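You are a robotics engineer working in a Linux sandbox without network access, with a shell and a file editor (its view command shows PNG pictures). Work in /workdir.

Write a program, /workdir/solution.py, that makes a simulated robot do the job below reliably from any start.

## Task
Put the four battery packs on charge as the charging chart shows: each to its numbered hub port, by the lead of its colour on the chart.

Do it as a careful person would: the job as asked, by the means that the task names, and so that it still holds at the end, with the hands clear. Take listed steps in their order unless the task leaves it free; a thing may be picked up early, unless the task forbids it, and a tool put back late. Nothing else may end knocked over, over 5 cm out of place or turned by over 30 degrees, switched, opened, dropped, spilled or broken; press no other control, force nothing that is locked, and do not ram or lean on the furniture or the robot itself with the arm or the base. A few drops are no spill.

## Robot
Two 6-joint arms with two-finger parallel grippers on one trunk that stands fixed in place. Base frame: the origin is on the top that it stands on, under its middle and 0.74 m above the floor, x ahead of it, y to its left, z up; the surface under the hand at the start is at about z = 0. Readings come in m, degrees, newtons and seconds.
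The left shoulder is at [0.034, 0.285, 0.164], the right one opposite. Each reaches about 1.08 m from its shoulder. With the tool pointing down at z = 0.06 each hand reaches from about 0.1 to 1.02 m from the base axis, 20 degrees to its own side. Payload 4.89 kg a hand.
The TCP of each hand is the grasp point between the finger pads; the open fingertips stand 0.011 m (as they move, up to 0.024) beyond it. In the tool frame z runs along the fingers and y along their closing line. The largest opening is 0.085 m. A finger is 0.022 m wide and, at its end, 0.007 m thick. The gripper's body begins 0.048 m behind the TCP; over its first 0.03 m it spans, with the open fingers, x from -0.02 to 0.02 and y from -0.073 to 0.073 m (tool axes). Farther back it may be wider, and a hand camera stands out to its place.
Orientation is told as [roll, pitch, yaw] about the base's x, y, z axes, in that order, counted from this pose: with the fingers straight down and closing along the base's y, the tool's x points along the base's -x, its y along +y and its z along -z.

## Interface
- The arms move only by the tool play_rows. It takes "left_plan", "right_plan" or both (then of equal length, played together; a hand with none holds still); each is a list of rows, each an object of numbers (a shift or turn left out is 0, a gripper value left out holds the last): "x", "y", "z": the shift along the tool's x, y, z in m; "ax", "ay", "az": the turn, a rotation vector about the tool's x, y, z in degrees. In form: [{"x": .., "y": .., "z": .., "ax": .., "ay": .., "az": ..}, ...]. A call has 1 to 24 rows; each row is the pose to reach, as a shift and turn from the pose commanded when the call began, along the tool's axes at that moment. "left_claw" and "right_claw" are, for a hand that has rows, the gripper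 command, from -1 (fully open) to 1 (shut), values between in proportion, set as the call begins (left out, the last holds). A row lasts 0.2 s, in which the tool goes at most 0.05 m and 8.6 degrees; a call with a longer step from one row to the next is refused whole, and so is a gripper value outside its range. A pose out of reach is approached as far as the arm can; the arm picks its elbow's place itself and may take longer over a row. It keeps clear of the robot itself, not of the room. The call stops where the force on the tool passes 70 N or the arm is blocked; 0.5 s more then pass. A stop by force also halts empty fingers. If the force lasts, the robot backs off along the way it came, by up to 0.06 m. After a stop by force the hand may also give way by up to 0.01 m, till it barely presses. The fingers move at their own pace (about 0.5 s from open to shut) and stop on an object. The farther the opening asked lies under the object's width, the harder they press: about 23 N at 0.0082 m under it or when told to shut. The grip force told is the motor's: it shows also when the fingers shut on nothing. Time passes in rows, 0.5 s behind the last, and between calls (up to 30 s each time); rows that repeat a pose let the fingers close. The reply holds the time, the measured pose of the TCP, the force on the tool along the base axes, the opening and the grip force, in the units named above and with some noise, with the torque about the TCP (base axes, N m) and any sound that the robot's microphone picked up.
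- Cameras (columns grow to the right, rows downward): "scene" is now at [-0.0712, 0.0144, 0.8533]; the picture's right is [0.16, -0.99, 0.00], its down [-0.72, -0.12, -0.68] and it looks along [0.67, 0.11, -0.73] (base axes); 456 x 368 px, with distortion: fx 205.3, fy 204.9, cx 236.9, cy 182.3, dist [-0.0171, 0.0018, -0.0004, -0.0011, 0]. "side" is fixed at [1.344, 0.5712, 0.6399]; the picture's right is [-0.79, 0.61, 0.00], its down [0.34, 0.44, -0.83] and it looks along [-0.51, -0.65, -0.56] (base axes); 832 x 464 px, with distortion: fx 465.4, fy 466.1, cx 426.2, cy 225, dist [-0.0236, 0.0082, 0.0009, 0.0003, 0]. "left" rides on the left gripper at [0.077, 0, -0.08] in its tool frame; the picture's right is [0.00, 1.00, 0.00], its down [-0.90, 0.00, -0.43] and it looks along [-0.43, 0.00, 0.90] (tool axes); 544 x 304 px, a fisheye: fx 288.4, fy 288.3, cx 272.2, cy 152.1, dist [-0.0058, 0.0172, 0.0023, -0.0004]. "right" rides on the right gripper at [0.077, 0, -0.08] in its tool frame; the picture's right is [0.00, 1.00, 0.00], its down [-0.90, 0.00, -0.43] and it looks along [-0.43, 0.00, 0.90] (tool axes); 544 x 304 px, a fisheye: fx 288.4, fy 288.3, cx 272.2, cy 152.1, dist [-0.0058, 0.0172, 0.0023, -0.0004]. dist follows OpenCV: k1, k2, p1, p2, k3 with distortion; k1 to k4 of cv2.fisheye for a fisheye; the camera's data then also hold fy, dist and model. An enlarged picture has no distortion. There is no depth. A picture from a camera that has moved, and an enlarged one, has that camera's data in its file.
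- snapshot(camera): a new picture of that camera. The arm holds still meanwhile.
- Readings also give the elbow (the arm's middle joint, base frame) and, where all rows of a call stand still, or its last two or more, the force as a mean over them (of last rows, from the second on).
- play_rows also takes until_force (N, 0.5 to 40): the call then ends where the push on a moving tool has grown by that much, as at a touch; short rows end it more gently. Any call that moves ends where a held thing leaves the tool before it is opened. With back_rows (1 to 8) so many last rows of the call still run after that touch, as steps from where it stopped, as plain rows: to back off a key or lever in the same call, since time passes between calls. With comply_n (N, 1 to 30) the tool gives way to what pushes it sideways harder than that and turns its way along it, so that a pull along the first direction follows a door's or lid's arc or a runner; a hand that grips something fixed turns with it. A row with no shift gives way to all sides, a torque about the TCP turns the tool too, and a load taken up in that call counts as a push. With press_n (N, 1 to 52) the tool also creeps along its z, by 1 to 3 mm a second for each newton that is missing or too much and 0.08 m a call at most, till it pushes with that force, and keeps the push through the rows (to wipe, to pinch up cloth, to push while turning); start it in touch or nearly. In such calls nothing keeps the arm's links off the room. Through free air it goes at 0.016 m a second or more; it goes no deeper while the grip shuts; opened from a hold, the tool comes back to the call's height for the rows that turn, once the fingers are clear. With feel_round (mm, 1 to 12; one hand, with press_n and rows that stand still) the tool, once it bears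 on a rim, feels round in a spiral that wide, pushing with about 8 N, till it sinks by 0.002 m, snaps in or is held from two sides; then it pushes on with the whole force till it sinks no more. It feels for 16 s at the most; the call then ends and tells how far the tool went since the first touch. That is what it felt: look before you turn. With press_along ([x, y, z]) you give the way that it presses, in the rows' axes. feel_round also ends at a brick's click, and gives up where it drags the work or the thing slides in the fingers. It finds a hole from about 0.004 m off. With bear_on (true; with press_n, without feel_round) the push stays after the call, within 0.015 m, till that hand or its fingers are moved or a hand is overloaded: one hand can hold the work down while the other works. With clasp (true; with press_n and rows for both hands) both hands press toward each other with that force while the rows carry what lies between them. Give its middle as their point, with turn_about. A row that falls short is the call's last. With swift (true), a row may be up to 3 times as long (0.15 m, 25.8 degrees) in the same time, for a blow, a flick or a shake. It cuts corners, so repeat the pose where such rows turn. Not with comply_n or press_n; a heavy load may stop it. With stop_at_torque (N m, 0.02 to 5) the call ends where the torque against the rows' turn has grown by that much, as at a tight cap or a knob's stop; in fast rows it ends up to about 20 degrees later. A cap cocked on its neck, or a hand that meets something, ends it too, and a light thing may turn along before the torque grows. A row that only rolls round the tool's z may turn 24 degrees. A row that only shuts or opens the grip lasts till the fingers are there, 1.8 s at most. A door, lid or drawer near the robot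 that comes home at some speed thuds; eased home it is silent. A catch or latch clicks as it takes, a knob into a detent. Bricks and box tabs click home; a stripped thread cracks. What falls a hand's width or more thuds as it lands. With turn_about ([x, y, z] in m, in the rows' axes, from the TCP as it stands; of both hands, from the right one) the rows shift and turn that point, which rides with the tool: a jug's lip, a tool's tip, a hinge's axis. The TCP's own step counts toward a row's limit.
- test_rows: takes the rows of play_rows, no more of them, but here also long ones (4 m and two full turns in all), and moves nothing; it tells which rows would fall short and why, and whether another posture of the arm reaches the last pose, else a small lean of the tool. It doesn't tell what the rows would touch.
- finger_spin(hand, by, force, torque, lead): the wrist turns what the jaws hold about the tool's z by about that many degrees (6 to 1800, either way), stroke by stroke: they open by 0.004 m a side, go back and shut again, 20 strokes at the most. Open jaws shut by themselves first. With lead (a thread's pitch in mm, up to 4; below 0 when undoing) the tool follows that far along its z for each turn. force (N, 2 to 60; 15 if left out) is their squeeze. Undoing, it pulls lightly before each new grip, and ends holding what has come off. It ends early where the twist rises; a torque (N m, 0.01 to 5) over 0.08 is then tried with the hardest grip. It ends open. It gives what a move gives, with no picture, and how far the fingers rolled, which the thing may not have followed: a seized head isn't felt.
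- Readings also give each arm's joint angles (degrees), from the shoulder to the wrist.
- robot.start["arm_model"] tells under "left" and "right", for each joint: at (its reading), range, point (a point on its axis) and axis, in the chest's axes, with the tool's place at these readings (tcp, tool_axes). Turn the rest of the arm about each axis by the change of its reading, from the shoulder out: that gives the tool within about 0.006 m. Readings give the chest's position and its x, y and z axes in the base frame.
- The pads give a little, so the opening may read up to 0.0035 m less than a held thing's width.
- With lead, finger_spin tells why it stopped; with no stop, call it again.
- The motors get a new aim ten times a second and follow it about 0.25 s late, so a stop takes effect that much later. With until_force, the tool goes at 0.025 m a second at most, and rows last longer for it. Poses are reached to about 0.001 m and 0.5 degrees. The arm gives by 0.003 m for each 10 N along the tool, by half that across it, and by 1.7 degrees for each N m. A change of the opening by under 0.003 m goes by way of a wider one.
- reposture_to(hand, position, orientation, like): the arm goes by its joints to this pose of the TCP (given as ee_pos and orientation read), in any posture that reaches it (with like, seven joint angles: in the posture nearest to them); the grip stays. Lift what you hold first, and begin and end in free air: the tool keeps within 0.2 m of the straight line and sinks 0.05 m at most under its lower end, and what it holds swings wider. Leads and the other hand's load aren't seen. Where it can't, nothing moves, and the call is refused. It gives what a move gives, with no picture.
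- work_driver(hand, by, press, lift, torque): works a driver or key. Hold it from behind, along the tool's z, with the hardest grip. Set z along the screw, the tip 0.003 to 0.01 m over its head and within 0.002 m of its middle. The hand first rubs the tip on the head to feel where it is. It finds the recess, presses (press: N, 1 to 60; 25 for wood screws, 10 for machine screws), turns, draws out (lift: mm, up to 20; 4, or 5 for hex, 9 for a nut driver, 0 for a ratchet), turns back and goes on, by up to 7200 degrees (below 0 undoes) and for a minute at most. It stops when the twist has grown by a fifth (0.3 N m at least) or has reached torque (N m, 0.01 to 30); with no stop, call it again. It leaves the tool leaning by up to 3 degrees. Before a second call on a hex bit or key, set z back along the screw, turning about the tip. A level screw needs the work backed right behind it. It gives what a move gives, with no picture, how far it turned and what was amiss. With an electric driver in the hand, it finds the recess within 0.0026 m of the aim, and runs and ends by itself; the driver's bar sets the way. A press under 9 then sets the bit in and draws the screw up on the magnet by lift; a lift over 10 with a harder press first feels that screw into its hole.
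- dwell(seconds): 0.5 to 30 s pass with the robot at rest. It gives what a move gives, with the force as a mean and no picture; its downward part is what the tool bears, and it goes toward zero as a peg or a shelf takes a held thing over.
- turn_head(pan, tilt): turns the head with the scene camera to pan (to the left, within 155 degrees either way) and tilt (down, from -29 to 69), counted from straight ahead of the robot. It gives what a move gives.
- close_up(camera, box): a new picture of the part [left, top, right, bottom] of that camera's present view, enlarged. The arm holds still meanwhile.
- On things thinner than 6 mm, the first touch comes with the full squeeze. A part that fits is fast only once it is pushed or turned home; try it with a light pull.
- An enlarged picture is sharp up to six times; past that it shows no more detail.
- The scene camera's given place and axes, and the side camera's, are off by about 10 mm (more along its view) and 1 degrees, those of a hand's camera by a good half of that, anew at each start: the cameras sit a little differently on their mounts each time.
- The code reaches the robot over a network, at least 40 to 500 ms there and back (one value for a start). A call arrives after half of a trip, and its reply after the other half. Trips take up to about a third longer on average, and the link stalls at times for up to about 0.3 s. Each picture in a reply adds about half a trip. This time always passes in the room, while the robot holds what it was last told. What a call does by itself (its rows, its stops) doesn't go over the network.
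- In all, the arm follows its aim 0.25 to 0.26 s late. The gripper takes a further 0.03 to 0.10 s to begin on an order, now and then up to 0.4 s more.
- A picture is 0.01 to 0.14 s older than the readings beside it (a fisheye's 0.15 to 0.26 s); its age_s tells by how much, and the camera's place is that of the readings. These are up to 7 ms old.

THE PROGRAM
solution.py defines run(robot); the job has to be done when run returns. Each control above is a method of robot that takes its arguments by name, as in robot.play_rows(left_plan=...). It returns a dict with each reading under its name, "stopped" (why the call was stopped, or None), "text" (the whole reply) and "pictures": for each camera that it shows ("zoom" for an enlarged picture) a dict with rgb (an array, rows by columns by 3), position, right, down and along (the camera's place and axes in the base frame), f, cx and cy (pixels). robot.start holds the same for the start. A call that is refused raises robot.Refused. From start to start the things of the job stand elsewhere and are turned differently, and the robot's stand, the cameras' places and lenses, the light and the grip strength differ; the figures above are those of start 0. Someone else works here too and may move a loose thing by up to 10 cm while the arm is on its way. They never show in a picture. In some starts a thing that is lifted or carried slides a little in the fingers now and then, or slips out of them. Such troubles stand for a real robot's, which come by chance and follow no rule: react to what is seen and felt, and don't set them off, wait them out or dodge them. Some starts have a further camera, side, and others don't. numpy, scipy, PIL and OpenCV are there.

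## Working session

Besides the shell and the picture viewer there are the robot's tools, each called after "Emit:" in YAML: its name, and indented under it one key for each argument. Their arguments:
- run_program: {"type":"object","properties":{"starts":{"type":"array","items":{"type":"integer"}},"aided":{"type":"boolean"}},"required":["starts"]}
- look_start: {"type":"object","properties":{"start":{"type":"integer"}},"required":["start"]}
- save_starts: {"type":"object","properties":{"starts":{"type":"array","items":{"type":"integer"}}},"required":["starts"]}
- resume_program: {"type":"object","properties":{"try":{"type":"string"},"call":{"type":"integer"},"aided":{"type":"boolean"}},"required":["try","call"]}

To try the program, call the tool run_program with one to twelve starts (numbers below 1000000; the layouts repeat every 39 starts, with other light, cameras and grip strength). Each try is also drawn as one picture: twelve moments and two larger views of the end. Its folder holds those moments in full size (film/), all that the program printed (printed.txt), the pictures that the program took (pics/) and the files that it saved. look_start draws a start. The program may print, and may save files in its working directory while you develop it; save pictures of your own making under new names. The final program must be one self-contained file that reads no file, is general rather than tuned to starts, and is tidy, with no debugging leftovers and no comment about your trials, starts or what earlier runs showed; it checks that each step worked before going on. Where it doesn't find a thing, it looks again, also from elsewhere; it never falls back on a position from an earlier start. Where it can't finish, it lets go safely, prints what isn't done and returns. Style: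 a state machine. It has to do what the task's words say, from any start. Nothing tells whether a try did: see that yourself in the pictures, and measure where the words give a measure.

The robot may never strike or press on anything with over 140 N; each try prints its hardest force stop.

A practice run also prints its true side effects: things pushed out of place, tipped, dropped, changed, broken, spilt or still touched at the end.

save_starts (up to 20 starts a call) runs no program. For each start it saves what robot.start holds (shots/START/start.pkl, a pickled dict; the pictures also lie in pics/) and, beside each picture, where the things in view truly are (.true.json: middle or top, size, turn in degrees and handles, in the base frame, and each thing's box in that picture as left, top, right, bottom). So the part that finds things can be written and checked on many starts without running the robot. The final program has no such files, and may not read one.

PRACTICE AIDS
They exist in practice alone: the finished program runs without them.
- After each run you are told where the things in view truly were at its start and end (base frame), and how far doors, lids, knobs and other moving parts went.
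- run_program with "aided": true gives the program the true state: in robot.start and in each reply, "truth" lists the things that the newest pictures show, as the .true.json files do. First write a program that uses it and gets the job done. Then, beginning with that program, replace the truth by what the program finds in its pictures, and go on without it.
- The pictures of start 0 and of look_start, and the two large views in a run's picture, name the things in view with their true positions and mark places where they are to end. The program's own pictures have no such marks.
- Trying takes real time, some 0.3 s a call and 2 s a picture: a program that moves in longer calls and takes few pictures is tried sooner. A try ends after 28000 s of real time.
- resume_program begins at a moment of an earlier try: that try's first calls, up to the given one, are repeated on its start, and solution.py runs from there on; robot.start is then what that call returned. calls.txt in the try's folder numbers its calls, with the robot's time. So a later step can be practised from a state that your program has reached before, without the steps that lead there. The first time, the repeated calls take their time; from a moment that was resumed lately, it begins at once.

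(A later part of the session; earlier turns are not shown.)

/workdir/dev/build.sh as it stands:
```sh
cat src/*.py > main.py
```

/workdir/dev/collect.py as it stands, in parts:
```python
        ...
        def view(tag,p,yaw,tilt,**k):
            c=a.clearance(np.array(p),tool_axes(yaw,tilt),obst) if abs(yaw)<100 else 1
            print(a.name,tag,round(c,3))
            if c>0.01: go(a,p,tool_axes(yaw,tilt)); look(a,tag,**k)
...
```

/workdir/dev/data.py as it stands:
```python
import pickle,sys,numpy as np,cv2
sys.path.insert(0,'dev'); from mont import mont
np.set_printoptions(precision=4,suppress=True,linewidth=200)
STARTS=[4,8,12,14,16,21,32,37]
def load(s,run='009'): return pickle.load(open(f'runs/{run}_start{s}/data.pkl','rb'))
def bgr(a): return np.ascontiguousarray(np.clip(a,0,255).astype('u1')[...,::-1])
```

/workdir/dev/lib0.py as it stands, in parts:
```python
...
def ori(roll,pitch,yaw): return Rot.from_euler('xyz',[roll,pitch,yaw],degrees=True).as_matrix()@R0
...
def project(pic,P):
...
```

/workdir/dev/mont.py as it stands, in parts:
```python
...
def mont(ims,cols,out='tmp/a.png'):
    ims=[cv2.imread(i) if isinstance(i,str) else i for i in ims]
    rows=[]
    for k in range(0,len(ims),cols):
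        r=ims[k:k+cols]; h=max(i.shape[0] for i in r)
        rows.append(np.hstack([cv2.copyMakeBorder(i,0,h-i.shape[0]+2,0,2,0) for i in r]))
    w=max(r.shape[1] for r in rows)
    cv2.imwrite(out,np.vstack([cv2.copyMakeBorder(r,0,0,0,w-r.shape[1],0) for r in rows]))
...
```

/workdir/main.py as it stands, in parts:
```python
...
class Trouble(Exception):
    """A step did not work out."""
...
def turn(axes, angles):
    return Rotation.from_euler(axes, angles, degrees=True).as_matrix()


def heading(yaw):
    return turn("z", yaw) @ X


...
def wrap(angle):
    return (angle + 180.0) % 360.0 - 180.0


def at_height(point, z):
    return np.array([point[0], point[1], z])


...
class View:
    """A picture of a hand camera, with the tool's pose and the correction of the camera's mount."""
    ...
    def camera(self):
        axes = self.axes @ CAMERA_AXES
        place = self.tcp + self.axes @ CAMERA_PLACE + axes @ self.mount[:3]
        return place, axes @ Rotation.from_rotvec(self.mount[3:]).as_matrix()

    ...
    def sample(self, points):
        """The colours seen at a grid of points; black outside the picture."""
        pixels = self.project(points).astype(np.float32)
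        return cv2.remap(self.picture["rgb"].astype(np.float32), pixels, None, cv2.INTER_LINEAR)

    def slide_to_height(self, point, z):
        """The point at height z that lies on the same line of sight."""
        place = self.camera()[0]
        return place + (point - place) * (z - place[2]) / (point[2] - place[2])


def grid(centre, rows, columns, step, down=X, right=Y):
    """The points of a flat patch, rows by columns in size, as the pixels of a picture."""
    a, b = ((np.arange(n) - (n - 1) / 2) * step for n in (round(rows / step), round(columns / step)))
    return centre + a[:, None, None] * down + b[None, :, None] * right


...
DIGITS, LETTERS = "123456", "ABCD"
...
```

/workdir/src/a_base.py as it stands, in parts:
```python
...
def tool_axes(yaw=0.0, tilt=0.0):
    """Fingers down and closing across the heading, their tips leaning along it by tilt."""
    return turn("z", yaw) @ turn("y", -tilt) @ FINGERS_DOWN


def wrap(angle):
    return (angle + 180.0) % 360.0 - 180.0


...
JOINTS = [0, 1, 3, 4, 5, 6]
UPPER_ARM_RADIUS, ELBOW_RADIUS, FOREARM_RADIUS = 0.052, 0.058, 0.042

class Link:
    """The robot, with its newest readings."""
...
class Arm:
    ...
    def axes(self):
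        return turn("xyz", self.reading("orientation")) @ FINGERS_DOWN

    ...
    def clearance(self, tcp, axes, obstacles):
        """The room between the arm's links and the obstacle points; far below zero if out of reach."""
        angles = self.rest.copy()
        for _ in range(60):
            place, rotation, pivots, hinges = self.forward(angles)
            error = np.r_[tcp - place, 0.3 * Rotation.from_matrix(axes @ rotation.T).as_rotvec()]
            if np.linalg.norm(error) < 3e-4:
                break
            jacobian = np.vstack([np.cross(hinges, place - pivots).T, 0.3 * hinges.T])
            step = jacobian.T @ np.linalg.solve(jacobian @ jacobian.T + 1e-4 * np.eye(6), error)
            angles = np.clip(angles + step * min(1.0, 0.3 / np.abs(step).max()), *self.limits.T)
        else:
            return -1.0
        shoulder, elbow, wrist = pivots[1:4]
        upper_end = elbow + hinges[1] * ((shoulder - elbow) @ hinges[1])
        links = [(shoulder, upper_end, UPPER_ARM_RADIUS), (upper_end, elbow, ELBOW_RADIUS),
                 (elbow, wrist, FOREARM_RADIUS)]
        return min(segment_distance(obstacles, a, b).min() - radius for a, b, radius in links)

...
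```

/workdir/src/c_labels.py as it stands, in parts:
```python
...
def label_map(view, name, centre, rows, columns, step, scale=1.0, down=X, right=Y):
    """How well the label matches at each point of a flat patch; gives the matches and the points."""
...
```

```bash
cd /workdir && cat > src/d_things.py <<'E'


# ---------------------------------------------------------------- colours

COLOURS = ("red", "green", "blue", "yellow")
COLOURED = 0.27


def colour_maps(rgb):
    """For each lead colour, how strongly each pixel shows it against the grey around it."""
    seen = rgb.max(axis=-1) > 0
    if not seen.any():
        raise Trouble("the place looked at is not in the picture")
    red, green, blue = np.moveaxis(rgb / np.maximum(np.median(rgb[seen], axis=0), 1.0), -1, 0)
    floor = np.maximum(np.maximum(red, green), np.maximum(blue, 0.3))
    return {"red": (red - np.maximum(green, blue) - np.abs(green - blue)) / floor,
            "green": (green - np.maximum(red, blue)) / floor,
            "blue": (blue - np.maximum(red, green)) / floor,
            "yellow": (np.minimum(red, green) - blue - np.abs(red - green) / 2) / floor}


# ---------------------------------------------------------------- the chart and the leaflet

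STAND_WIDTH, STAND_TOP, STAND_LEAN = 0.42, 0.262, 30.0
STAND_LENGTH = STAND_TOP / np.cos(np.radians(STAND_LEAN))
CHART_ROWS, CHART_LABEL_SIDE, CHART_LABEL_RISE = (0.204, 0.153, 0.102, 0.051), 0.152, 0.006


@dataclass
class Stand:
    """A leaning board, by the middle of its top edge and the way that it faces."""
    top: np.ndarray
    yaw: float

    @property
    def right(self):
        return heading(self.yaw + 90)

    @property
    def down(self):
        return turn("z", self.yaw) @ turn("y", -STAND_LEAN) @ -Z

    def point(self, aside, up):
        """A point of the board, aside from its middle and up from its foot."""
        return self.top + np.multiply.outer(aside, self.right) + np.multiply.outer(STAND_LENGTH - up, self.down)

    def points(self):
        return self.point(*np.meshgrid(np.linspace(-0.5, 0.5, 29) * STAND_WIDTH,
                                       np.linspace(0, STAND_LENGTH, 16))).reshape(-1, 3)


def find_leaflet(view):
    """The bright board that faces the robot, by the contrast along its outline, or None."""
    light = np.log(cv2.GaussianBlur(view.picture["rgb"].astype(np.float32).mean(axis=-1), (0, 0), 1.0) + 5.0)
    half, share = STAND_WIDTH / 2, np.linspace(0.05, 0.95, 8)

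    def outline(board, inset):
        sides = [board.point(np.full(8, s * (half - inset)), share * STAND_LENGTH) for s in (-1, 1)]
        top = board.point(half * np.array([-0.95, -0.9, -0.85, -0.8, 0.8, 0.85, 0.9, 0.95]),
                          np.full(8, STAND_LENGTH - 2 * inset))
        return np.vstack([*sides, top])

    def contrast(tops, yaw):
        inside, outside = (cv2.remap(light, view.project(tops + outline(Stand(STAND_TOP * Z, yaw), inset))
                                     .astype(np.float32), None, cv2.INTER_LINEAR, borderMode=cv2.BORDER_REPLICATE)
                           for inset in (0.006, -0.006))
        return np.minimum(inside - outside, 0.4).mean(axis=-1) + 0.05 * (inside - outside).mean(axis=-1)

    best, middle, yaw = 0.0, at_height(view.camera()[0], 0.0), 180.0
    for rows, columns, step, turns in ((0.24, 0.5, 0.004, np.arange(-12, 13, 3)),
                                       (0.016, 0.016, 0.001, np.arange(-2, 2.1, 0.5))):
        tops = grid(middle, rows, columns, step).reshape(-1, 1, 3)
        values = np.array([contrast(tops, angle) for angle in yaw + turns])
        which, where = np.unravel_index(np.argmax(values), values.shape)
        best, middle, yaw = values.max(), tops[where, 0], yaw + turns[which]
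    return Stand(at_height(middle, STAND_TOP), yaw) if best > 0.2 else None


def read_chart(view, guess):
    """The chart's stand and its rows as {colour: (letter, digit)}, or None."""
    points = grid(guess.point(0.0, 0.14), 0.25, 0.72, 0.001, guess.down, guess.right)
    bars = []
    for colour, strength in colour_maps(view.sample(points)).items():
        _, parts, boxes, _ = cv2.connectedComponentsWithStats(np.uint8(strength > COLOURED))
        if len(boxes) < 2 or boxes[1:, cv2.CC_STAT_WIDTH].max() < 150:
            return None
        rows, columns = np.nonzero(parts == 1 + np.argmax(boxes[1:, cv2.CC_STAT_WIDTH]))
        ends = [points[rows[end], columns[end]].mean(axis=0)
                for end in (columns < columns.min() + 10, columns > columns.max() - 10)]
        bars.append((colour, ends))
    bars.sort(key=lambda bar: -bar[1][0][2])
    ends = np.array([[view.slide_to_height(end, guess.point(0.0, up)[2]) for end in bar[1]]
                     for bar, up in zip(bars, CHART_ROWS)])
    along = (ends[:, 1] - ends[:, 0]).mean(axis=0)
    chart = Stand(STAND_TOP * Z, np.degrees(np.arctan2(-along[0], along[1])))
    chart.top = chart.top + ends.mean(axis=(0, 1)) - chart.point(0.0, np.mean(CHART_ROWS))

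    def read(names, aside, up, scale):
        centre = chart.point(aside, up + CHART_LABEL_RISE)
        matches = sorted((max(label_map(view, name, centre, 0.03, 0.03, 0.001, scale * size, chart.down,
                                        chart.right)[0].max() for size in (0.9, 1.0, 1.1)), name) for name in names)
        return matches[-1][1] if matches[-1][0] > max(0.7, matches[-2][0] + 0.05) else None

    plan = {colour: (read(LETTERS, -CHART_LABEL_SIDE, up, 0.77), read(DIGITS, CHART_LABEL_SIDE, up, 1.1))
            for (colour, _), up in zip(bars, CHART_ROWS)}
    labels = {label for row in plan.values() for label in row}
    return (chart, plan) if None not in labels and len(labels) == 2 * len(plan) else None


# ---------------------------------------------------------------- plugs

@dataclass(frozen=True)
class PlugKind:
    """Sizes as length, width and height; hold is how far behind the body's middle it is held."""
    name: str
    body: tuple
    tip: tuple
    hold: float


LARGE = PlugKind("large", (0.028, 0.016, 0.009), (0.0095, 0.012, 0.0045), 0.006)
SMALL = PlugKind("small", (0.026, 0.0125, 0.0085), (0.007, 0.0083, 0.0026), 0.004)
CORD = (0.014, 0.0045, 0.0045)
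CUBE = np.array([(x, y, z) for z in (0.5, -0.5) for x in (-0.5, 0.5) for y in (-0.5, 0.5)])


@dataclass
class Plug:
    """A plug, by its body's middle and the heading from its tip to its cord."""
    colour: str
    kind: PlugKind
    middle: np.ndarray
    yaw: float
    match: float = 0.0

    def __str__(self):
        return f"{self.kind.name} {self.colour} plug"

    def corners(self):
        """The corners of the cord's root, the body and the tip, the upper four of each first."""
        body, tip = self.kind.body, self.kind.tip
        boxes = [CUBE * CORD + X * (body[0] + CORD[0]) / 2, CUBE * body, CUBE * tip - X * (body[0] + tip[0]) / 2]
        return np.array(boxes) @ turn("z", self.yaw).T + self.middle


class Patch:
    """A level patch of a view, with its colour maps."""

    def __init__(self, view, centre, rows, columns, step):
        self.view, self.step = view, step
        self.points = grid(centre, rows, columns, step)
        self.maps = colour_maps(view.sample(self.points))

    def outline(self, plug):
        """The pixels that the coloured parts of the plug would cover."""
        origin, place = self.points[0, 0], self.view.camera()[0]
        rays = plug.corners() - place
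        pixels = (place + rays * (origin[2] - place[2]) / rays[..., 2:] - origin)[..., 1::-1] / self.step
        cord, body, tip = np.int32(np.round(pixels * 16))
        mask = np.zeros(self.points.shape[:2], np.uint8)
        for corners, value in ((cord, 1), (body, 1), (tip, 0), (body[:4], 1)):
            cv2.fillConvexPoly(mask, cv2.convexHull(np.ascontiguousarray(corners)), value, shift=4)
        return mask > 0

    def lumps(self, colour):
        """The middles of the spots of this colour that are thicker than a cord."""
        coloured = np.uint8(self.maps[colour] > COLOURED)
        thick = cv2.distanceTransform(coloured, cv2.DIST_L2, 5) * self.step > 0.0045
        count, parts = cv2.connectedComponents(np.uint8(thick))
        return [self.points[parts == i].mean(axis=0) for i in range(1, count)]


def fit_plug(view, colour, near, step):
    """The plug of this colour whose outline fits best at near; match tells how well, up to 1."""
    patch = Patch(view, near, 0.08, 0.08, step)
    strength = patch.maps[colour]
    level = max(np.percentile(strength, 97), 1.3 * COLOURED)
    worth = np.clip(4 * strength / level - 2, -1, 1)
    worth[np.max([patch.maps[other] for other in COLOURS if other != colour], axis=0) > COLOURED] = 0

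    def placed(kind, values):
        return Plug(colour, kind, near + np.array([*values[:2], 0.0]) / 1000, wrap(values[2]))

    def loss(values, kind):
        return -worth[patch.outline(placed(kind, values))].sum()

    fits = []
    for kind in (LARGE, SMALL):
        yaw = min(range(0, 180, 10), key=lambda angle: loss((0, 0, angle), kind))
        for begin in (np.array([0.0, 0.0, yaw]), np.array([0.0, 0.0, yaw + 180])):
            simplex = begin + np.vstack([np.zeros(3), np.diag([3.0, 3.0, 8.0])])
            fit = minimize(loss, begin, (kind,), "Nelder-Mead",
                           options={"initial_simplex": simplex, "xatol": 0.1, "fatol": np.inf})
            fits.append((fit.fun, placed(kind, fit.x)))
    plug = min(fits, key=lambda fit: fit[0])[1]
    mask = patch.outline(plug)
    rim = cv2.distanceTransform(np.uint8(~mask), cv2.DIST_L2, 5) * step < 0.003
    shown = worth > 0
    plug.match = (shown & mask).sum() / max(((shown & rim) | (mask & (worth < 0))).sum(), 1)
    return plug
E
sh dev/build.sh; cat > tmp/t.py <<'E'
import sys,time; sys.path[:0]=['.','dev']
from data import *; import main; from main import *
from lib0 import ori
M=pickle.load(open('tmp/M.pkl','rb'))
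for h in('left','right'):
    d=pickle.load(open(f'runs/005_start0/x_{h}0.pkl','rb')); l=d['last']
    v=View(d['pic'],np.array(l[h+'_ee_pos']),ori(*l[h+'_orientation']),np.load(f'tmp/m_{h}.npy'))
    t=time.time(); print(read_chart(v,Stand(np.array([0.41,-0.05,STAND_TOP]),0)),time.time()-t)
for s in STARTS:
    d=load(s); hy=d['hy']; t=time.time()
    print(s,hy,find_leaflet(View(mount=np.zeros(6),**d['views']['right_leaflet'])),find_leaflet(View(mount=M[s,'right'],**d['views']['right_leaflet'])),'%.1f'%(time.time()-t))
def err(p,t):
    yaw=t['yaw']-90; c=np.array(t['centre'])+heading(yaw)*(p.kind.tip[0]-0.008)/2
    e=turn('z',-yaw)@(p.middle-c)*1000
    return '%s %s e %5.1f %5.1f yaw %5.1f match %.2f'%(p.kind.name,'ok ' if p.kind.name in t['name'] else 'BAD',e[0],e[1],wrap(p.yaw-yaw),p.match)
for s in STARTS:
    d=load(s); hy=d['hy']
    for k,vv in d['views'].items():
        h=k.split('_')[0]; v=View(mount=M[s,h],**vv)
        if 'hover' in k:
            _,_,z,col=k.split('_'); t=d['known'][f'{z} {col} plug']; t0=time.time()
            P=Patch(v,np.array([*t['centre'][:2],0.0045]),0.1,0.1,0.001); near=min(P.lumps(col),key=lambda q:np.linalg.norm(q-t['centre']))
            p=fit_plug(v,col,near,0.00025)
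            m=P.outline(p); 
            print(s,k,err(p,t),'%.1fs'%(time.time()-t0),{c:round(float(np.median(P.maps[c][m])),2) for c in COLOURS})
E
python3 tmp/t.py
```

```text
(Stand(top=array([ 0.4162, -0.0225,  0.262 ]), yaw=np.float64(2.0095203385687945)), {'green': ('A', '2'), 'red': ('B', '4'), 'yellow': ('C', '3'), 'blue': ('D', '6')}) 0.3861372470855713
(Stand(top=array([ 0.4155, -0.0199,  0.262 ]), yaw=np.float64(1.9509955765152185)), {'green': ('A', '2'), 'red': ('B', '4'), 'yellow': ('C', '3'), 'blue': ('D', '6')}) 0.4193735122680664
4 -0.05 Stand(top=array([ 0.2402, -0.0443,  0.262 ]), yaw=np.float64(180.0)) Stand(top=array([ 0.2341, -0.0484,  0.262 ]), yaw=np.float64(180.5)) 1.3
8 -0.1 Stand(top=array([ 0.2289, -0.1088,  0.262 ]), yaw=np.float64(184.0)) Stand(top=array([ 0.2399, -0.0981,  0.262 ]), yaw=np.float64(180.5)) 0.9
12 -0.1 Stand(top=array([ 0.2426, -0.0963,  0.262 ]), yaw=np.float64(181.0)) Stand(top=array([ 0.2402, -0.0986,  0.262 ]), yaw=np.float64(180.5)) 1.5
14 -0.05 Stand(top=array([ 0.2296, -0.0495,  0.262 ]), yaw=np.float64(181.0)) Stand(top=array([ 0.2337, -0.0479,  0.262 ]), yaw=np.float64(180.5)) 1.0
16 0 Stand(top=array([ 0.2373, -0.001 ,  0.262 ]), yaw=np.float64(180.5)) Stand(top=array([ 0.2312, -0.0009,  0.262 ]), yaw=np.float64(180.5)) 1.1
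21 0.05 Stand(top=array([0.2422, 0.0551, 0.262 ]), yaw=np.float64(178.5)) Stand(top=array([0.2354, 0.0521, 0.262 ]), yaw=np.float64(179.5)) 0.9
32 -0.1 Stand(top=array([ 0.2242, -0.1064,  0.262 ]), yaw=np.float64(184.0)) Stand(top=array([ 0.2384, -0.099 ,  0.262 ]), yaw=np.float64(181.0)) 0.9
37 0.05 Stand(top=array([0.2308, 0.0484, 0.262 ]), yaw=np.float64(179.5)) Stand(top=array([0.2345, 0.0515, 0.262 ]), yaw=np.float64(179.5)) 0.9
4 right_hover_small_red small ok  e  -0.1   0.4 yaw   0.2 match 0.92 0.2s {'red': 0.71, 'green': -0.71, 'blue': -0.72, 'yellow': -0.35}
4 right_hover_large_green large ok  e  -0.0   0.5 yaw  -0.2 match 0.91 0.2s {'red': -0.98, 'green': 0.4, 'blue': -0.4, 'yellow': -0.48}
4 right_hover_small_green small ok  e  -0.7   0.2 yaw  -0.5 match 0.91 0.2s {'red': -1.0, 'green': 0.4, 'blue': -0.4, 'yellow': -0.5}
4 left_hover_small_blue small ok  e  -0.5   0.6 yaw   0.2 match 0.92 0.2s {'red': -1.16, 'green': -0.47, 'blue': 0.47, 'yellow': -0.8}
4 left_hover_large_yellow large ok  e  -0.9   0.2 yaw   0.3 match 0.92 0.2s {'red': -0.35, 'green': -0.21, 'blue': -0.77, 'yellow': 0.45}
4 left_hover_small_yellow small ok  e   0.1   0.5 yaw   0.2 match 0.92 0.2s {'red': -0.36, 'green': -0.21, 'blue': -0.78, 'yellow': 0.46}
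8 left_hover_large_yellow large ok  e  -0.1   0.1 yaw  -0.5 match 0.92 0.2s {'red': -0.32, 'green': -0.2, 'blue': -0.71, 'yellow': 0.42}
8 left_hover_small_yellow small ok  e  -0.6   0.1 yaw  -0.4 match 0.92 0.2s {'red': -0.36, 'green': -0.19, 'blue': -0.74, 'yellow': 0.45}
12 right_hover_large_red large ok  e  -0.2   0.2 yaw  -0.4 match 0.92 0.2s {'red': 0.67, 'green': -0.68, 'blue': -0.68, 'yellow': -0.34}
12 right_hover_small_red small ok  e  -0.5   0.7 yaw  -0.5 match 0.92 0.2s {'red': 0.68, 'green': -0.69, 'blue': -0.69, 'yellow': -0.34}
12 left_hover_large_blue large ok  e  -0.3   1.0 yaw  -0.3 match 0.92 0.2s {'red': -1.14, 'green': -0.46, 'blue': 0.46, 'yellow': -0.79}
12 left_hover_small_blue small ok  e  -0.3   0.8 yaw  -0.2 match 0.92 0.2s {'red': -1.15, 'green': -0.47, 'blue': 0.47, 'yellow': -0.78}
12 left_hover_large_yellow large ok  e  -0.0   0.0 yaw  -0.4 match 0.92 0.2s {'red': -0.32, 'green': -0.22, 'blue': -0.75, 'yellow': 0.42}
12 left_hover_small_yellow small ok  e   0.1   0.4 yaw  -0.4 match 0.92 0.2s {'red': -0.33, 'green': -0.21, 'blue': -0.76, 'yellow': 0.44}
14 right_hover_large_red large ok  e   0.1   0.2 yaw  -0.2 match 0.92 0.2s {'red': 0.68, 'green': -0.68, 'blue': -0.68, 'yellow': -0.34}
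14 right_hover_small_red small ok  e  -0.5   0.4 yaw   0.1 match 0.92 0.2s {'red': 0.69, 'green': -0.69, 'blue': -0.7, 'yellow': -0.34}
14 right_hover_large_green large ok  e  -0.1   0.5 yaw   0.0 match 0.91 0.2s {'red': -0.93, 'green': 0.39, 'blue': -0.39, 'yellow': -0.42}
14 left_hover_small_blue small ok  e  -0.7   0.9 yaw  -0.0 match 0.92 0.2s {'red': -1.11, 'green': -0.46, 'blue': 0.46, 'yellow': -0.75}
14 left_hover_large_yellow large ok  e  -0.2   0.6 yaw  -0.5 match 0.92 0.2s {'red': -0.34, 'green': -0.2, 'blue': -0.74, 'yellow': 0.44}
14 left_hover_small_yellow small ok  e  -0.7   0.8 yaw  -0.7 match 0.92 0.2s {'red': -0.35, 'green': -0.21, 'blue': -0.76, 'yellow': 0.45}
16 right_hover_large_red large ok  e  -0.2   0.7 yaw  -0.4 match 0.92 0.1s {'red': 0.69, 'green': -0.7, 'blue': -0.7, 'yellow': -0.34}
16 right_hover_small_red small ok  e  -0.2  -0.0 yaw  -0.3 match 0.92 0.1s {'red': 0.71, 'green': -0.72, 'blue': -0.73, 'yellow': -0.35}
16 right_hover_large_green large ok  e  -0.5   0.7 yaw   0.1 match 0.92 0.1s {'red': -0.95, 'green': 0.39, 'blue': -0.39, 'yellow': -0.44}
16 right_hover_small_green small ok  e   0.1   0.8 yaw  -0.1 match 0.92 0.1s {'red': -0.98, 'green': 0.41, 'blue': -0.41, 'yellow': -0.45}
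16 left_hover_large_blue large ok  e  -0.3   0.8 yaw  -0.1 match 0.93 0.2s {'red': -1.13, 'green': -0.47, 'blue': 0.47, 'yellow': -0.76}
16 left_hover_small_blue small ok  e  -0.7   0.7 yaw   0.2 match 0.93 0.2s {'red': -1.17, 'green': -0.48, 'blue': 0.48, 'yellow': -0.81}
16 left_hover_large_yellow large ok  e  -0.6   0.8 yaw   0.6 match 0.92 0.2s {'red': -0.35, 'green': -0.21, 'blue': -0.78, 'yellow': 0.46}
16 left_hover_small_yellow small ok  e  -0.6  -0.1 yaw   0.3 match 0.92 0.2s {'red': -0.39, 'green': -0.22, 'blue': -0.82, 'yellow': 0.5}
21 right_hover_large_red large ok  e  -0.2   0.7 yaw   0.1 match 0.92 0.2s {'red': 0.68, 'green': -0.69, 'blue': -0.71, 'yellow': -0.33}
21 right_hover_small_red small ok  e  -0.8   0.3 yaw   0.2 match 0.92 0.2s {'red': 0.69, 'green': -0.71, 'blue': -0.73, 'yellow': -0.34}
21 right_hover_large_green large ok  e  -0.3   0.9 yaw  -0.5 match 0.92 0.2s {'red': -0.96, 'green': 0.41, 'blue': -0.41, 'yellow': -0.42}
21 right_hover_small_green small ok  e  -0.1   0.1 yaw  -0.4 match 0.91 0.2s {'red': -0.98, 'green': 0.42, 'blue': -0.42, 'yellow': -0.43}
21 left_hover_large_blue large ok  e   0.3   0.4 yaw  -0.3 match 0.92 0.2s {'red': -1.13, 'green': -0.47, 'blue': 0.47, 'yellow': -0.76}
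21 left_hover_small_blue small ok  e  -0.5   0.3 yaw  -0.0 match 0.92 0.2s {'red': -1.12, 'green': -0.46, 'blue': 0.46, 'yellow': -0.76}
21 left_hover_large_yellow large ok  e   0.2   0.2 yaw  -0.3 match 0.92 0.2s {'red': -0.34, 'green': -0.21, 'blue': -0.76, 'yellow': 0.45}
21 left_hover_small_yellow small ok  e  -0.5   0.3 yaw   0.0 match 0.92 0.2s {'red': -0.37, 'green': -0.21, 'blue': -0.78, 'yellow': 0.47}
32 right_hover_large_red large ok  e   0.0   0.0 yaw   0.1 match 0.91 0.2s {'red': 0.65, 'green': -0.65, 'blue': -0.65, 'yellow': -0.33}
32 right_hover_large_green large ok  e   0.6   0.2 yaw  -0.3 match 0.92 0.2s {'red': -0.95, 'green': 0.39, 'blue': -0.39, 'yellow': -0.46}
32 left_hover_large_blue large ok  e  -0.3   0.4 yaw   0.6 match 0.93 0.2s {'red': -1.16, 'green': -0.46, 'blue': 0.46, 'yellow': -0.81}
32 left_hover_small_blue small ok  e  -0.8   0.2 yaw   0.6 match 0.92 0.2s {'red': -1.16, 'green': -0.47, 'blue': 0.47, 'yellow': -0.81}
32 left_hover_large_yellow large ok  e   0.0   0.3 yaw  -0.1 match 0.92 0.2s {'red': -0.36, 'green': -0.2, 'blue': -0.76, 'yellow': 0.46}
32 left_hover_small_yellow small ok  e  -0.4   0.6 yaw   0.0 match 0.92 0.2s {'red': -0.36, 'green': -0.2, 'blue': -0.77, 'yellow': 0.46}
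37 right_hover_large_red large ok  e  -0.3   0.5 yaw   0.1 match 0.92 0.2s {'red': 0.69, 'green': -0.7, 'blue': -0.7, 'yellow': -0.35}
37 right_hover_small_red small ok  e  -0.9   0.0 yaw   0.2 match 0.92 0.2s {'red': 0.7, 'green': -0.71, 'blue': -0.71, 'yellow': -0.35}
37 right_hover_large_green large ok  e  -0.3  -0.2 yaw   0.4 match 0.91 0.2s {'red': -0.98, 'green': 0.39, 'blue': -0.39, 'yellow': -0.48}
37 right_hover_small_green small ok  e  -0.8   0.2 yaw   0.1 match 0.92 0.2s {'red': -0.99, 'green': 0.4, 'blue': -0.4, 'yellow': -0.49}
37 left_hover_large_blue large ok  e  -0.4   0.0 yaw   0.2 match 0.93 0.2s {'red': -1.15, 'green': -0.46, 'blue': 0.46, 'yellow': -0.81}
37 left_hover_large_yellow large ok  e   0.0   0.6 yaw  -0.3 match 0.93 0.2s {'red': -0.32, 'green': -0.22, 'blue': -0.75, 'yellow': 0.43}
37 left_hover_small_yellow small ok  e  -0.1   0.5 yaw  -0.2 match 0.92 0.2s {'red': -0.33, 'green': -0.21, 'blue': -0.75, 'yellow': 0.43}
```

```bash
cd /workdir && cat > tmp/t.py <<'E'
import sys,time; sys.path[:0]=['.','dev']
from data import *; import main; from main import *
M=pickle.load(open('tmp/M.pkl','rb'))
def err(p,t):
    yaw=t['yaw']-90; c=np.array(t['centre'])+heading(yaw)*(p.kind.tip[0]-0.008)/2
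    e=turn('z',-yaw)@(p.middle-c)*1000
    return '%s%s%s(%.1f %.1f %.0f m%.2f)'%(p.colour[0],p.kind.name[0].upper(),'' if p.kind.name in t['name'] and abs(wrap(p.yaw-yaw))<15 else '!!BAD',e[0],e[1],wrap(p.yaw-yaw),p.match)
ims=[]
for s in STARTS:
    d=load(s); hy=d['hy']
    for h,sg in(('right',-1),('left',1)):
        v=View(mount=M[s,h],**d['views'][h+'_over1']); t0=time.time()
        P=Patch(v,np.array([0.895,hy+0.2*sg,0.0045]),0.31,0.72,0.001); o=[]
        for c in COLOURS:
            for q in P.lumps(c):
                p=fit_plug(v,c,q,0.0005)
                ts=[t for k,t in d['known'].items() if f'{c} plug' in k]; t=min(ts,key=lambda t:np.linalg.norm(q-t['centre']))
                o.append(err(p,t) if np.linalg.norm(q-t['centre'])<0.02 else f'FALSE {c} {q} {p.match:.2f}')
        print(s,h,' '.join(o),'%.1fs'%(time.time()-t0))
        im=np.zeros((*P.points.shape[:2],3),'u1')
        for c,k in zip(COLOURS,((0,0,255),(0,255,0),(255,100,0),(0,255,255))): im[P.maps[c]>COLOURED]=k
        ims.append(cv2.resize(im,None,fx=0.7,fy=0.7,interpolation=cv2.INTER_AREA))
mont(ims,4)
E
python3 tmp/t.py
```

```text
4 right rS(-0.2 -0.4 0 m0.87) rL(0.5 0.4 -0 m0.87) gS!!BAD(0.9 -0.1 -0 m0.85) gS(-0.7 -0.2 -0 m0.88) bS(-1.4 0.1 -1 m0.82) bL(-1.3 -0.0 0 m0.90) FALSE blue [1.0495 0.0495 0.0045] 0.00 0.9s
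4 left gS!!BAD(0.8 -0.4 1 m0.90) gS(-0.5 -0.3 4 m0.77) bS(-0.7 -0.0 1 m0.85) bS!!BAD(-0.1 -0.4 1 m0.87) FALSE blue [1.0493 0.0495 0.0045] 0.31 yS(-0.9 -0.1 -1 m0.85) yL(-1.1 -0.3 -0 m0.92) 1.0s
8 right rS(-1.6 0.3 0 m0.86) rL(-1.0 -0.1 0 m0.89) gS(-0.9 0.8 -1 m0.82) gS!!BAD(0.9 0.9 -1 m0.89) bS!!BAD(0.4 0.6 -0 m0.86) bS(-1.4 0.7 -1 m0.80) 0.9s
8 left gS(-1.0 -0.1 1 m0.77) gS!!BAD(0.7 -0.3 1 m0.89) bS!!BAD(-0.3 -0.5 3 m0.88) bS(-1.8 -0.4 0 m0.86) FALSE blue [ 1.0489 -0.1698  0.0045] 0.52 yS(-1.6 -0.1 -1 m0.83) yL(-0.4 -0.1 -1 m0.90) 0.9s
12 right rS(-1.1 -0.7 -1 m0.89) rL(-0.3 -0.9 -0 m0.92) gS!!BAD(0.9 -1.0 -1 m0.87) gS(0.6 -0.7 -0 m0.87) bS!!BAD(1.0 -0.2 -1 m0.86) bS(0.7 -0.2 -2 m0.82) 0.8s
12 left gS!!BAD(-0.0 -0.9 1 m0.87) gS(-0.6 -0.2 1 m0.79) bS!!BAD(0.3 -0.0 1 m0.86) bS(-0.3 0.0 0 m0.89) yS(-0.1 -0.5 -1 m0.86) yL(-0.3 -0.8 -0 m0.91) 0.9s
14 right rL(-0.2 0.2 1 m0.87) rS(-1.1 0.4 0 m0.84) gS!!BAD(0.5 0.4 -0 m0.88) gS(0.1 0.4 0 m0.86) bL(-0.1 0.7 -2 m0.86) bS(-0.9 1.4 -1 m0.81) 0.9s
14 left gS!!BAD(-0.8 -0.6 2 m0.89) gS(-1.8 -1.0 1 m0.78) bS!!BAD(-0.0 -0.6 1 m0.86) bS(-1.5 -0.3 0 m0.86) yS(-1.1 0.3 -2 m0.83) yL(-0.2 0.0 -1 m0.90) 0.8s
16 right rS(-0.3 -0.4 -0 m0.86) rL(-0.4 0.2 -1 m0.91) gS!!BAD(0.8 0.4 -1 m0.87) gS(1.0 0.4 -0 m0.87) bS!!BAD(0.4 0.6 -1 m0.87) 0.6s
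16 left gS!!BAD(0.5 -0.7 1 m0.88) gS(0.3 -0.3 1 m0.79) bL(-0.5 -0.1 1 m0.89) bS(-0.3 -0.1 0 m0.92) yS(-1.3 -0.8 -1 m0.85) yL(-0.4 0.2 -1 m0.91) 0.8s
21 right rL(-0.6 -0.3 -0 m0.87) rS(-0.7 -0.6 1 m0.82) gL(-0.5 0.2 -0 m0.86) gS(0.1 -0.7 -0 m0.88) bS!!BAD(0.7 0.0 -2 m0.87) 0.7s
21 left gS!!BAD(-0.4 -0.5 1 m0.89) bS!!BAD(0.4 -0.5 -0 m0.85) bS(-0.7 -0.5 0 m0.92) yL(0.1 -0.4 -1 m0.88) yS(-1.5 -0.6 -0 m0.83) 0.7s
32 right rL(-0.7 -0.6 0 m0.87) rS(-1.0 -0.9 1 m0.82) gL(0.6 -0.8 1 m0.86) gS(0.1 -0.3 -2 m0.88) bS!!BAD(1.1 1.1 -0 m0.87) 0.7s
32 left gS!!BAD(-0.0 -0.4 -0 m0.90) gS(-0.7 -0.3 3 m0.76) bL(-0.9 -0.6 1 m0.89) bS(-0.2 -0.9 -0 m0.89) yS(-0.9 -0.6 0 m0.87) yL(-0.7 -1.0 -0 m0.89) 0.8s
37 right rS(-1.2 -0.7 -0 m0.88) rL(-0.6 -0.4 0 m0.91) gS!!BAD(0.4 -0.6 -1 m0.87) gS(-0.6 -0.4 -0 m0.88) bS!!BAD(-0.0 -0.8 1 m0.87) bS(-1.3 -0.1 -2 m0.82) 0.9s
37 left gS!!BAD(0.4 -0.8 1 m0.88) bL(-0.6 -0.3 1 m0.91) bS(-0.8 0.0 0 m0.89) yS(0.0 0.2 -1 m0.86) yL(0.1 -0.0 1 m0.89) 0.7s
```

View /workdir/tmp/a.png

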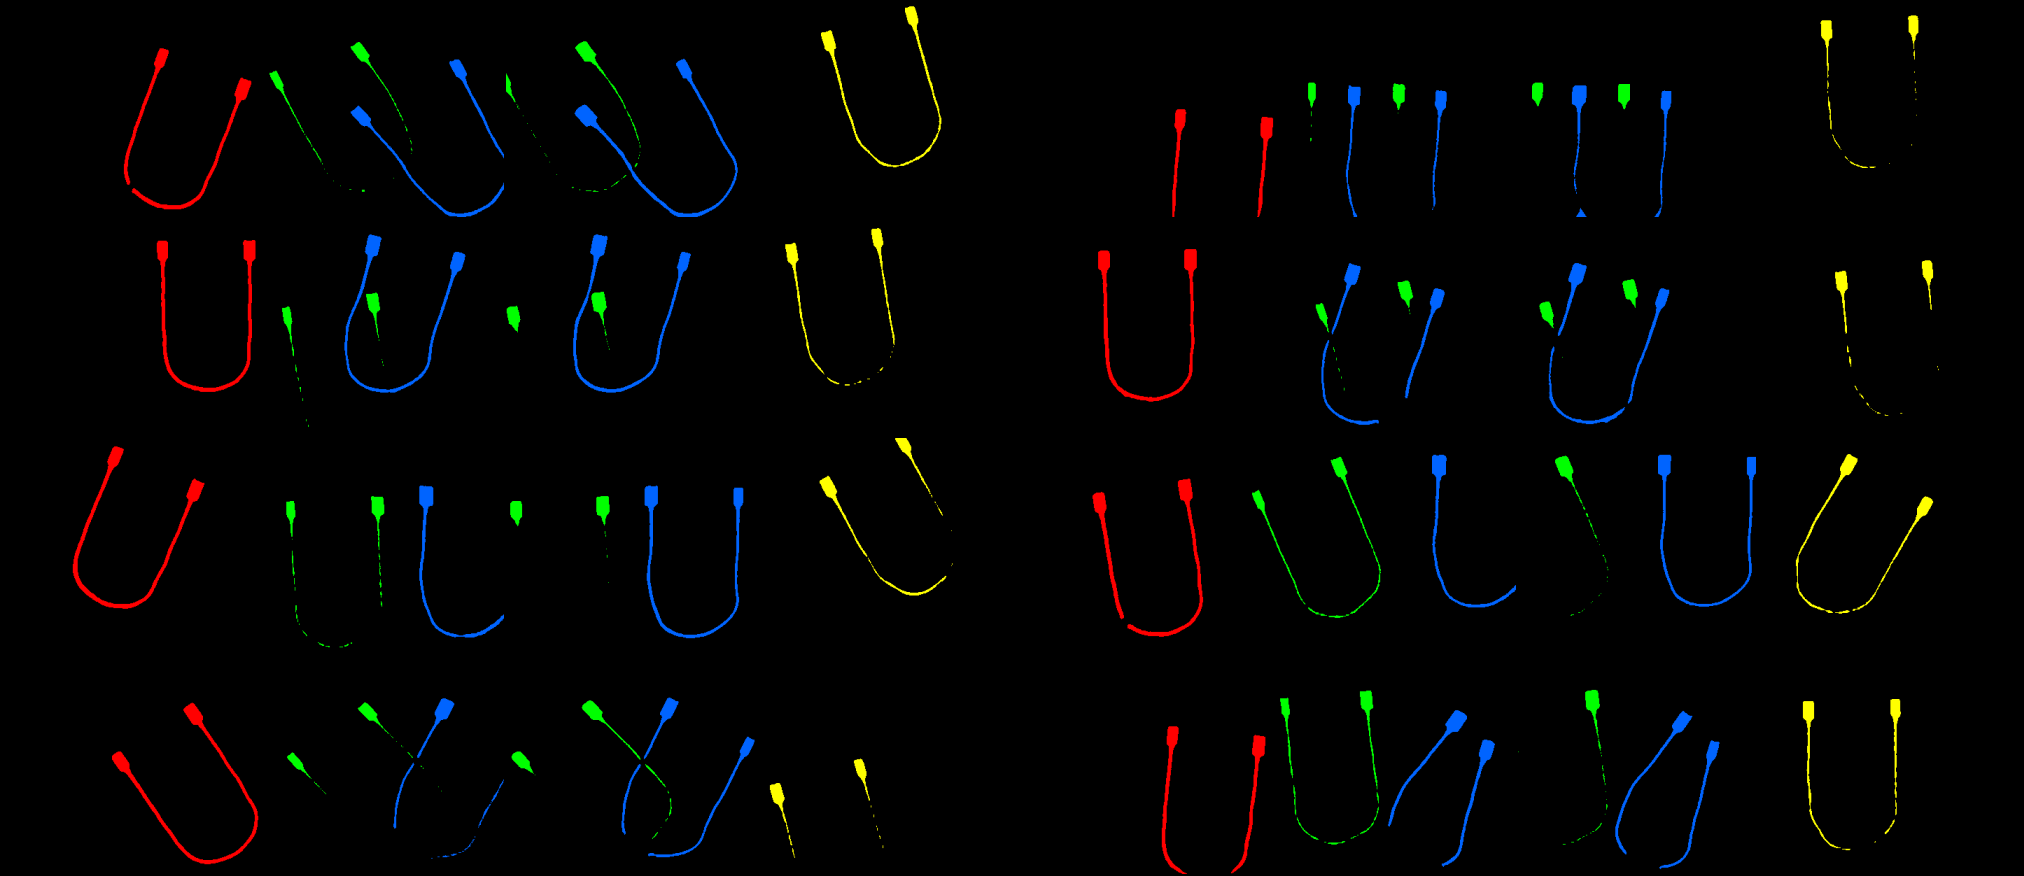

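```bash
cd /workdir && python3 - <<'E'
s=open('src/d_things.py').read()
s=s.replace('COLOURED = 0.27','COLOURED = 0.5')
s=s.replace('''"""For each lead colour, how strongly each pixel shows it against the grey around it."""''','''"""For each lead colour, how strongly each pixel shows it against the grey around it; 1 is in full."""''')
s=s.replace('''    floor = np.maximum(np.maximum(red, green), np.maximum(blue, 0.3))
    return {"red": (red - np.maximum(green, blue) - np.abs(green - blue)) / floor,
            "green": (green - np.maximum(red, blue)) / floor,
            "blue": (blue - np.maximum(red, green)) / floor,
            "yellow": (np.minimum(red, green) - blue - np.abs(red - green) / 2) / floor}''','''    light = np.maximum(np.maximum(red, green), np.maximum(blue, 0.3))
    return {"red": (red - np.maximum(green, blue) - np.abs(green - blue)) / light / 0.68,
            "green": (green - np.maximum(red, blue)) / light / 0.40,
            "blue": (blue - np.maximum(red, green)) / light / 0.47,
            "yellow": (np.minimum(red, green) - blue - np.abs(red - green) / 2) / light / 0.45}''')
a=s.index('def fit_plug')
s=s[:a].rstrip('\n')+'''

    def coloured(self, level=COLOURED):
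        return np.max(list(self.maps.values()), axis=0) > level

    def near(self, mask, distance):
        return cv2.distanceTransform(np.uint8(~mask), cv2.DIST_L2, 5) * self.step < distance

    def local(self, point, yaw):
        """How far each pixel lies from the point along the heading, and to its left."""
        return np.moveaxis(((self.points - point) @ turn("z", yaw))[..., :2], -1, 0)

    def follow_cord(self, plug, length):
        """Points of the plug's cord with its heading there, as far as it is seen."""
        shown = self.maps[plug.colour] > COLOURED
        point, yaw, trail = plug.middle + heading(plug.yaw) * 0.018, plug.yaw, []
        for _ in range(round(length / 0.006)):
            along, across = self.local(point + heading(yaw) * 0.006, yaw)
            here = shown & (np.abs(along) < 0.003) & (np.abs(across) < 0.005)
            aside = across[here].mean() if here.any() else 0.0
            point = point + heading(yaw) * 0.006 + heading(yaw + 90) * aside
            yaw += 0.6 * np.degrees(np.arctan2(aside, 0.006))
            if here.any():
                trail.append((point, yaw))
        return trail


def fit_plug(view, colour, near):
    """The plug of this colour whose outline fits best at near; match tells how well, up to 1."""
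    patch = Patch(view, near, 0.08, 0.08, 0.00025)
    strength = patch.maps[colour]
    worth = np.clip(4 * strength / max(np.percentile(strength, 97), 0.7) - 1.8, -1, 1)
    worth[patch.coloured() & (strength < COLOURED)] = 0

    def placed(kind, values):
        return Plug(colour, kind, near + np.array([*values[:2], 0.0]) / 1000, wrap(values[2]))

    def loss(values, kind):
        return -worth[patch.outline(placed(kind, values))].sum()

    fits = []
    for kind in (LARGE, SMALL):
        yaw = min(range(0, 180, 10), key=lambda angle: loss((0, 0, angle), kind))
        for begin in (np.array([0.0, 0.0, yaw]), np.array([0.0, 0.0, yaw + 180])):
            simplex = begin + np.vstack([np.zeros(3), np.diag([3.0, 3.0, 8.0])])
            fit = minimize(loss, begin, (kind,), "Nelder-Mead",
                           options={"initial_simplex": simplex, "xatol": 0.1, "fatol": np.inf})
            fits.append((fit.fun, placed(kind, fit.x)))
    plug = min(fits, key=lambda fit: fit[0])[1]
    mask, shown = patch.outline(plug), worth > 0
    plug.match = (shown & mask).sum() / max(((shown & patch.near(mask, 0.003)) | (mask & (worth < 0))).sum(), 1)
    return plug
'''
open('src/d_things.py','w').write(s)
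s=open('src/a_base.py').read()
s=s.replace('''        angles = self.rest.copy()
''','''        angles = self.rest.copy()
        angles[-1] += self.side * np.radians(tool_yaw(axes) - tool_yaw(self.rest_axes))
''')
s=s.replace('''        links = [(shoulder, upper_end, UPPER_ARM_RADIUS), (upper_end, elbow, ELBOW_RADIUS),
                 (elbow, wrist, FOREARM_RADIUS)]''','''        links = [(shoulder, shoulder, SHOULDER_RADIUS), (shoulder, upper_end, UPPER_ARM_RADIUS),
                 (upper_end, elbow, ELBOW_RADIUS), (elbow, wrist, FOREARM_RADIUS)]''')
s=s.replace("UPPER_ARM_RADIUS, ELBOW_RADIUS, FOREARM_RADIUS = 0.052, 0.058, 0.042","SHOULDER_RADIUS, UPPER_ARM_RADIUS, ELBOW_RADIUS, FOREARM_RADIUS = 0.082, 0.052, 0.058, 0.042")
s=s.replace('''def wrap(angle):''','''def tool_yaw(axes):
    return np.degrees(np.arctan2(-axes[0, 1], axes[1, 1]))


def wrap(angle):''')
open('src/a_base.py','w').write(s)
E
sed -i 's/fit_plug(v,c,q,0.0005)/fit_plug(v,c,q)/' tmp/t.py; sh dev/build.sh; python3 tmp/t.py | cut -c1-330; cat > tmp/t2.py <<'E'
import sys,time; sys.path[:0]=['.','dev']
from data import *; import main; from main import *
M=pickle.load(open('tmp/M.pkl','rb'))
ims=[]
for s in STARTS:
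    d=load(s); v=View(mount=M[s,'right'],**d['views']['right_leaflet'])
    im=bgr(v.sample(grid(np.array([0.3,0,0]),0.3,1.2,0.002)))
    for x in(0.3,0.32,0.34,0.36): cv2.line(im,(0,round((x-0.15)/0.002)),(30,round((x-0.15)/0.002)),(0,0,255))
    ims.append(im)
mont(ims,2)
class R: start=pickle.load(open('shots/0/start.pkl','rb'))
link=Link(R); A={h:Arm(link,h) for h in('left','right')}
for hy in(-0.1,-0.05,0,0.05):
    ob=np.vstack([Stand(np.array([0.235,hy,STAND_TOP]),180).points(),Stand(np.array([0.41,hy,STAND_TOP]),0).points()])
    a=A['right']
    print(hy,[round(a.clearance(np.array(p),tool_axes(*o),ob),3) for p,o in (([0.60,hy,0.28],(0,-35)),([0.58,hy-0.03,0.28],(0,-35)),([0.58,hy,0.28],(0,-30)),([0.76,-0.12,0.30],(0,-15)),([0.76,0.03,0.28],(0,-12)),([0.74,-0.25,0.30],(0,-15)),([0.58,-0.28,0.4],(0,0)),([0.71,hy-0.08,0.17],(160,0)))])
E
python3 tmp/t2.py
```

```text
4 right rS(0.0 -0.3 0 m0.90) rL(0.4 0.4 -0 m0.90) gL(-0.3 0.0 -0 m0.87) gS(-0.6 -0.2 -0 m0.88) bS(-1.4 0.1 -1 m0.85) bL(-1.0 -0.1 -0 m0.89) FALSE blue [1.049  0.048  0.0045] 0.00 2.0s
4 left gS!!BAD(0.8 -0.4 2 m0.88) gS(-0.6 -0.3 2 m0.81) bS(-0.8 0.0 1 m0.88) bL(-1.1 -0.6 1 m0.86) FALSE blue [1.0491 0.0493 0.0045] 0.35 yS(-0.5 -0.1 -2 m0.88) yL(-0.9 -0.2 -0 m0.91) 1.7s
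8 right rS(-1.3 0.3 0 m0.89) rL(-0.9 -0.1 0 m0.89) gS(-0.3 0.7 -1 m0.87) gS!!BAD(0.9 1.0 -1 m0.87) bL(-0.8 0.8 -1 m0.88) bS(-1.4 0.7 -1 m0.84) 1.4s
8 left gS(-0.6 -0.1 1 m0.81) gS!!BAD(0.7 -0.2 1 m0.86) bL(-1.7 -0.6 2 m0.86) bS(-1.2 -0.5 1 m0.88) FALSE blue [ 1.0486 -0.1697  0.0045] 0.62 yS(-1.7 0.0 -2 m0.86) yL(-0.7 -0.1 -1 m0.92) 1.6s
12 right rS(-0.9 -0.6 -0 m0.90) rL(-0.1 -0.7 -0 m0.90) gS!!BAD(1.0 -0.8 -1 m0.85) gS(0.4 -0.7 -1 m0.89) bL(0.1 0.1 -2 m0.86) bS(0.3 -0.2 -2 m0.85) 1.4s
12 left gL(-1.0 -0.9 1 m0.86) gS(-0.3 -0.4 2 m0.83) bL(-1.0 -0.2 0 m0.87) bS(-0.2 0.0 0 m0.90) yS(-0.3 -0.6 -1 m0.89) yL(-0.4 -0.7 -0 m0.89) 1.5s
14 right rS(-0.9 0.4 1 m0.87) rL(-0.4 0.1 1 m0.90) gS!!BAD(0.8 0.6 -1 m0.86) gS(0.3 0.4 0 m0.89) bL(-0.2 0.6 -1 m0.90) bS(-1.1 1.3 -1 m0.84) 1.5s
14 left gS!!BAD(-0.7 -0.5 1 m0.86) gS(-1.9 -0.8 0 m0.82) bL(-1.4 -0.9 1 m0.86) bS(-0.8 -0.5 1 m0.88) yS(-0.7 0.4 -2 m0.86) yL(-0.1 -0.0 -1 m0.91) 1.5s
16 right rS(-0.4 -0.3 -0 m0.89) rL(-0.4 0.1 -0 m0.89) gL(-0.3 0.8 -1 m0.86) gS(1.1 0.3 -0 m0.89) bL(-0.7 1.0 -2 m0.87) 1.4s
16 left gS!!BAD(0.7 -0.6 1 m0.85) gS(0.4 -0.3 1 m0.83) bL(-0.4 -0.4 0 m0.91) bS(-0.7 0.0 1 m0.89) yS(-1.0 -1.0 -1 m0.88) yL(-0.3 0.1 -1 m0.89) 1.6s
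21 right rL(-0.6 -0.5 0 m0.89) rS(-0.9 -0.5 0 m0.86) gL(-0.3 0.2 -1 m0.89) gS(0.5 -0.7 -0 m0.90) bS!!BAD(0.4 -0.0 -1 m0.85) 1.1s
21 left gS!!BAD(-0.8 -0.5 1 m0.88) bL(-1.1 -0.9 1 m0.87) bS(-0.8 -0.5 -0 m0.90) yL(-0.2 -0.5 -0 m0.91) yS(-1.3 -0.7 -0 m0.86) 1.3s
32 right rL(-1.0 -0.6 1 m0.90) rS(-1.2 -0.8 1 m0.86) gL(0.9 -0.4 0 m0.88) gS(0.5 -0.4 -0 m0.88) bL(0.2 1.3 -2 m0.86) 1.3s
32 left gS!!BAD(-0.0 -0.4 -0 m0.87) gS(-0.9 -0.3 2 m0.80) bL(-0.9 -0.6 1 m0.91) bS(-0.2 -1.0 0 m0.87) yS(-0.4 -0.6 -0 m0.88) yL(-0.5 -1.0 0 m0.89) 1.6s
37 right rS(-1.2 -0.7 1 m0.90) rL(-0.6 -0.2 -1 m0.90) gL(-0.4 -0.5 -0 m0.87) gS(-0.5 -0.5 -0 m0.90) bL(-0.8 -0.3 -2 m0.87) bS(-1.5 -0.3 -2 m0.85) 1.6s
37 left gS!!BAD(0.4 -0.8 1 m0.85) bL(-0.4 -0.4 0 m0.91) bS(-0.4 0.0 0 m0.87) yS(0.3 0.2 -0 m0.89) yL(0.1 0.2 -1 m0.89) 1.5s
-0.1 [np.float64(0.052), np.float64(0.048), np.float64(0.054), np.float64(-0.017), -1.0, np.float64(0.026), np.float64(0.022), np.float64(0.04)]
-0.05 [np.float64(0.047), np.float64(0.058), np.float64(0.064), np.float64(-0.017), -1.0, np.float64(0.029), np.float64(0.025), np.float64(0.051)]
0 [np.float64(0.032), np.float64(0.061), np.float64(0.069), np.float64(-0.003), -1.0, np.float64(0.048), np.float64(0.045), np.float64(0.077)]
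0.05 [-1.0, np.float64(0.06), np.float64(0.063), np.float64(0.039), -1.0, np.float64(0.081), np.float64(0.079), np.float64(0.095)]
```

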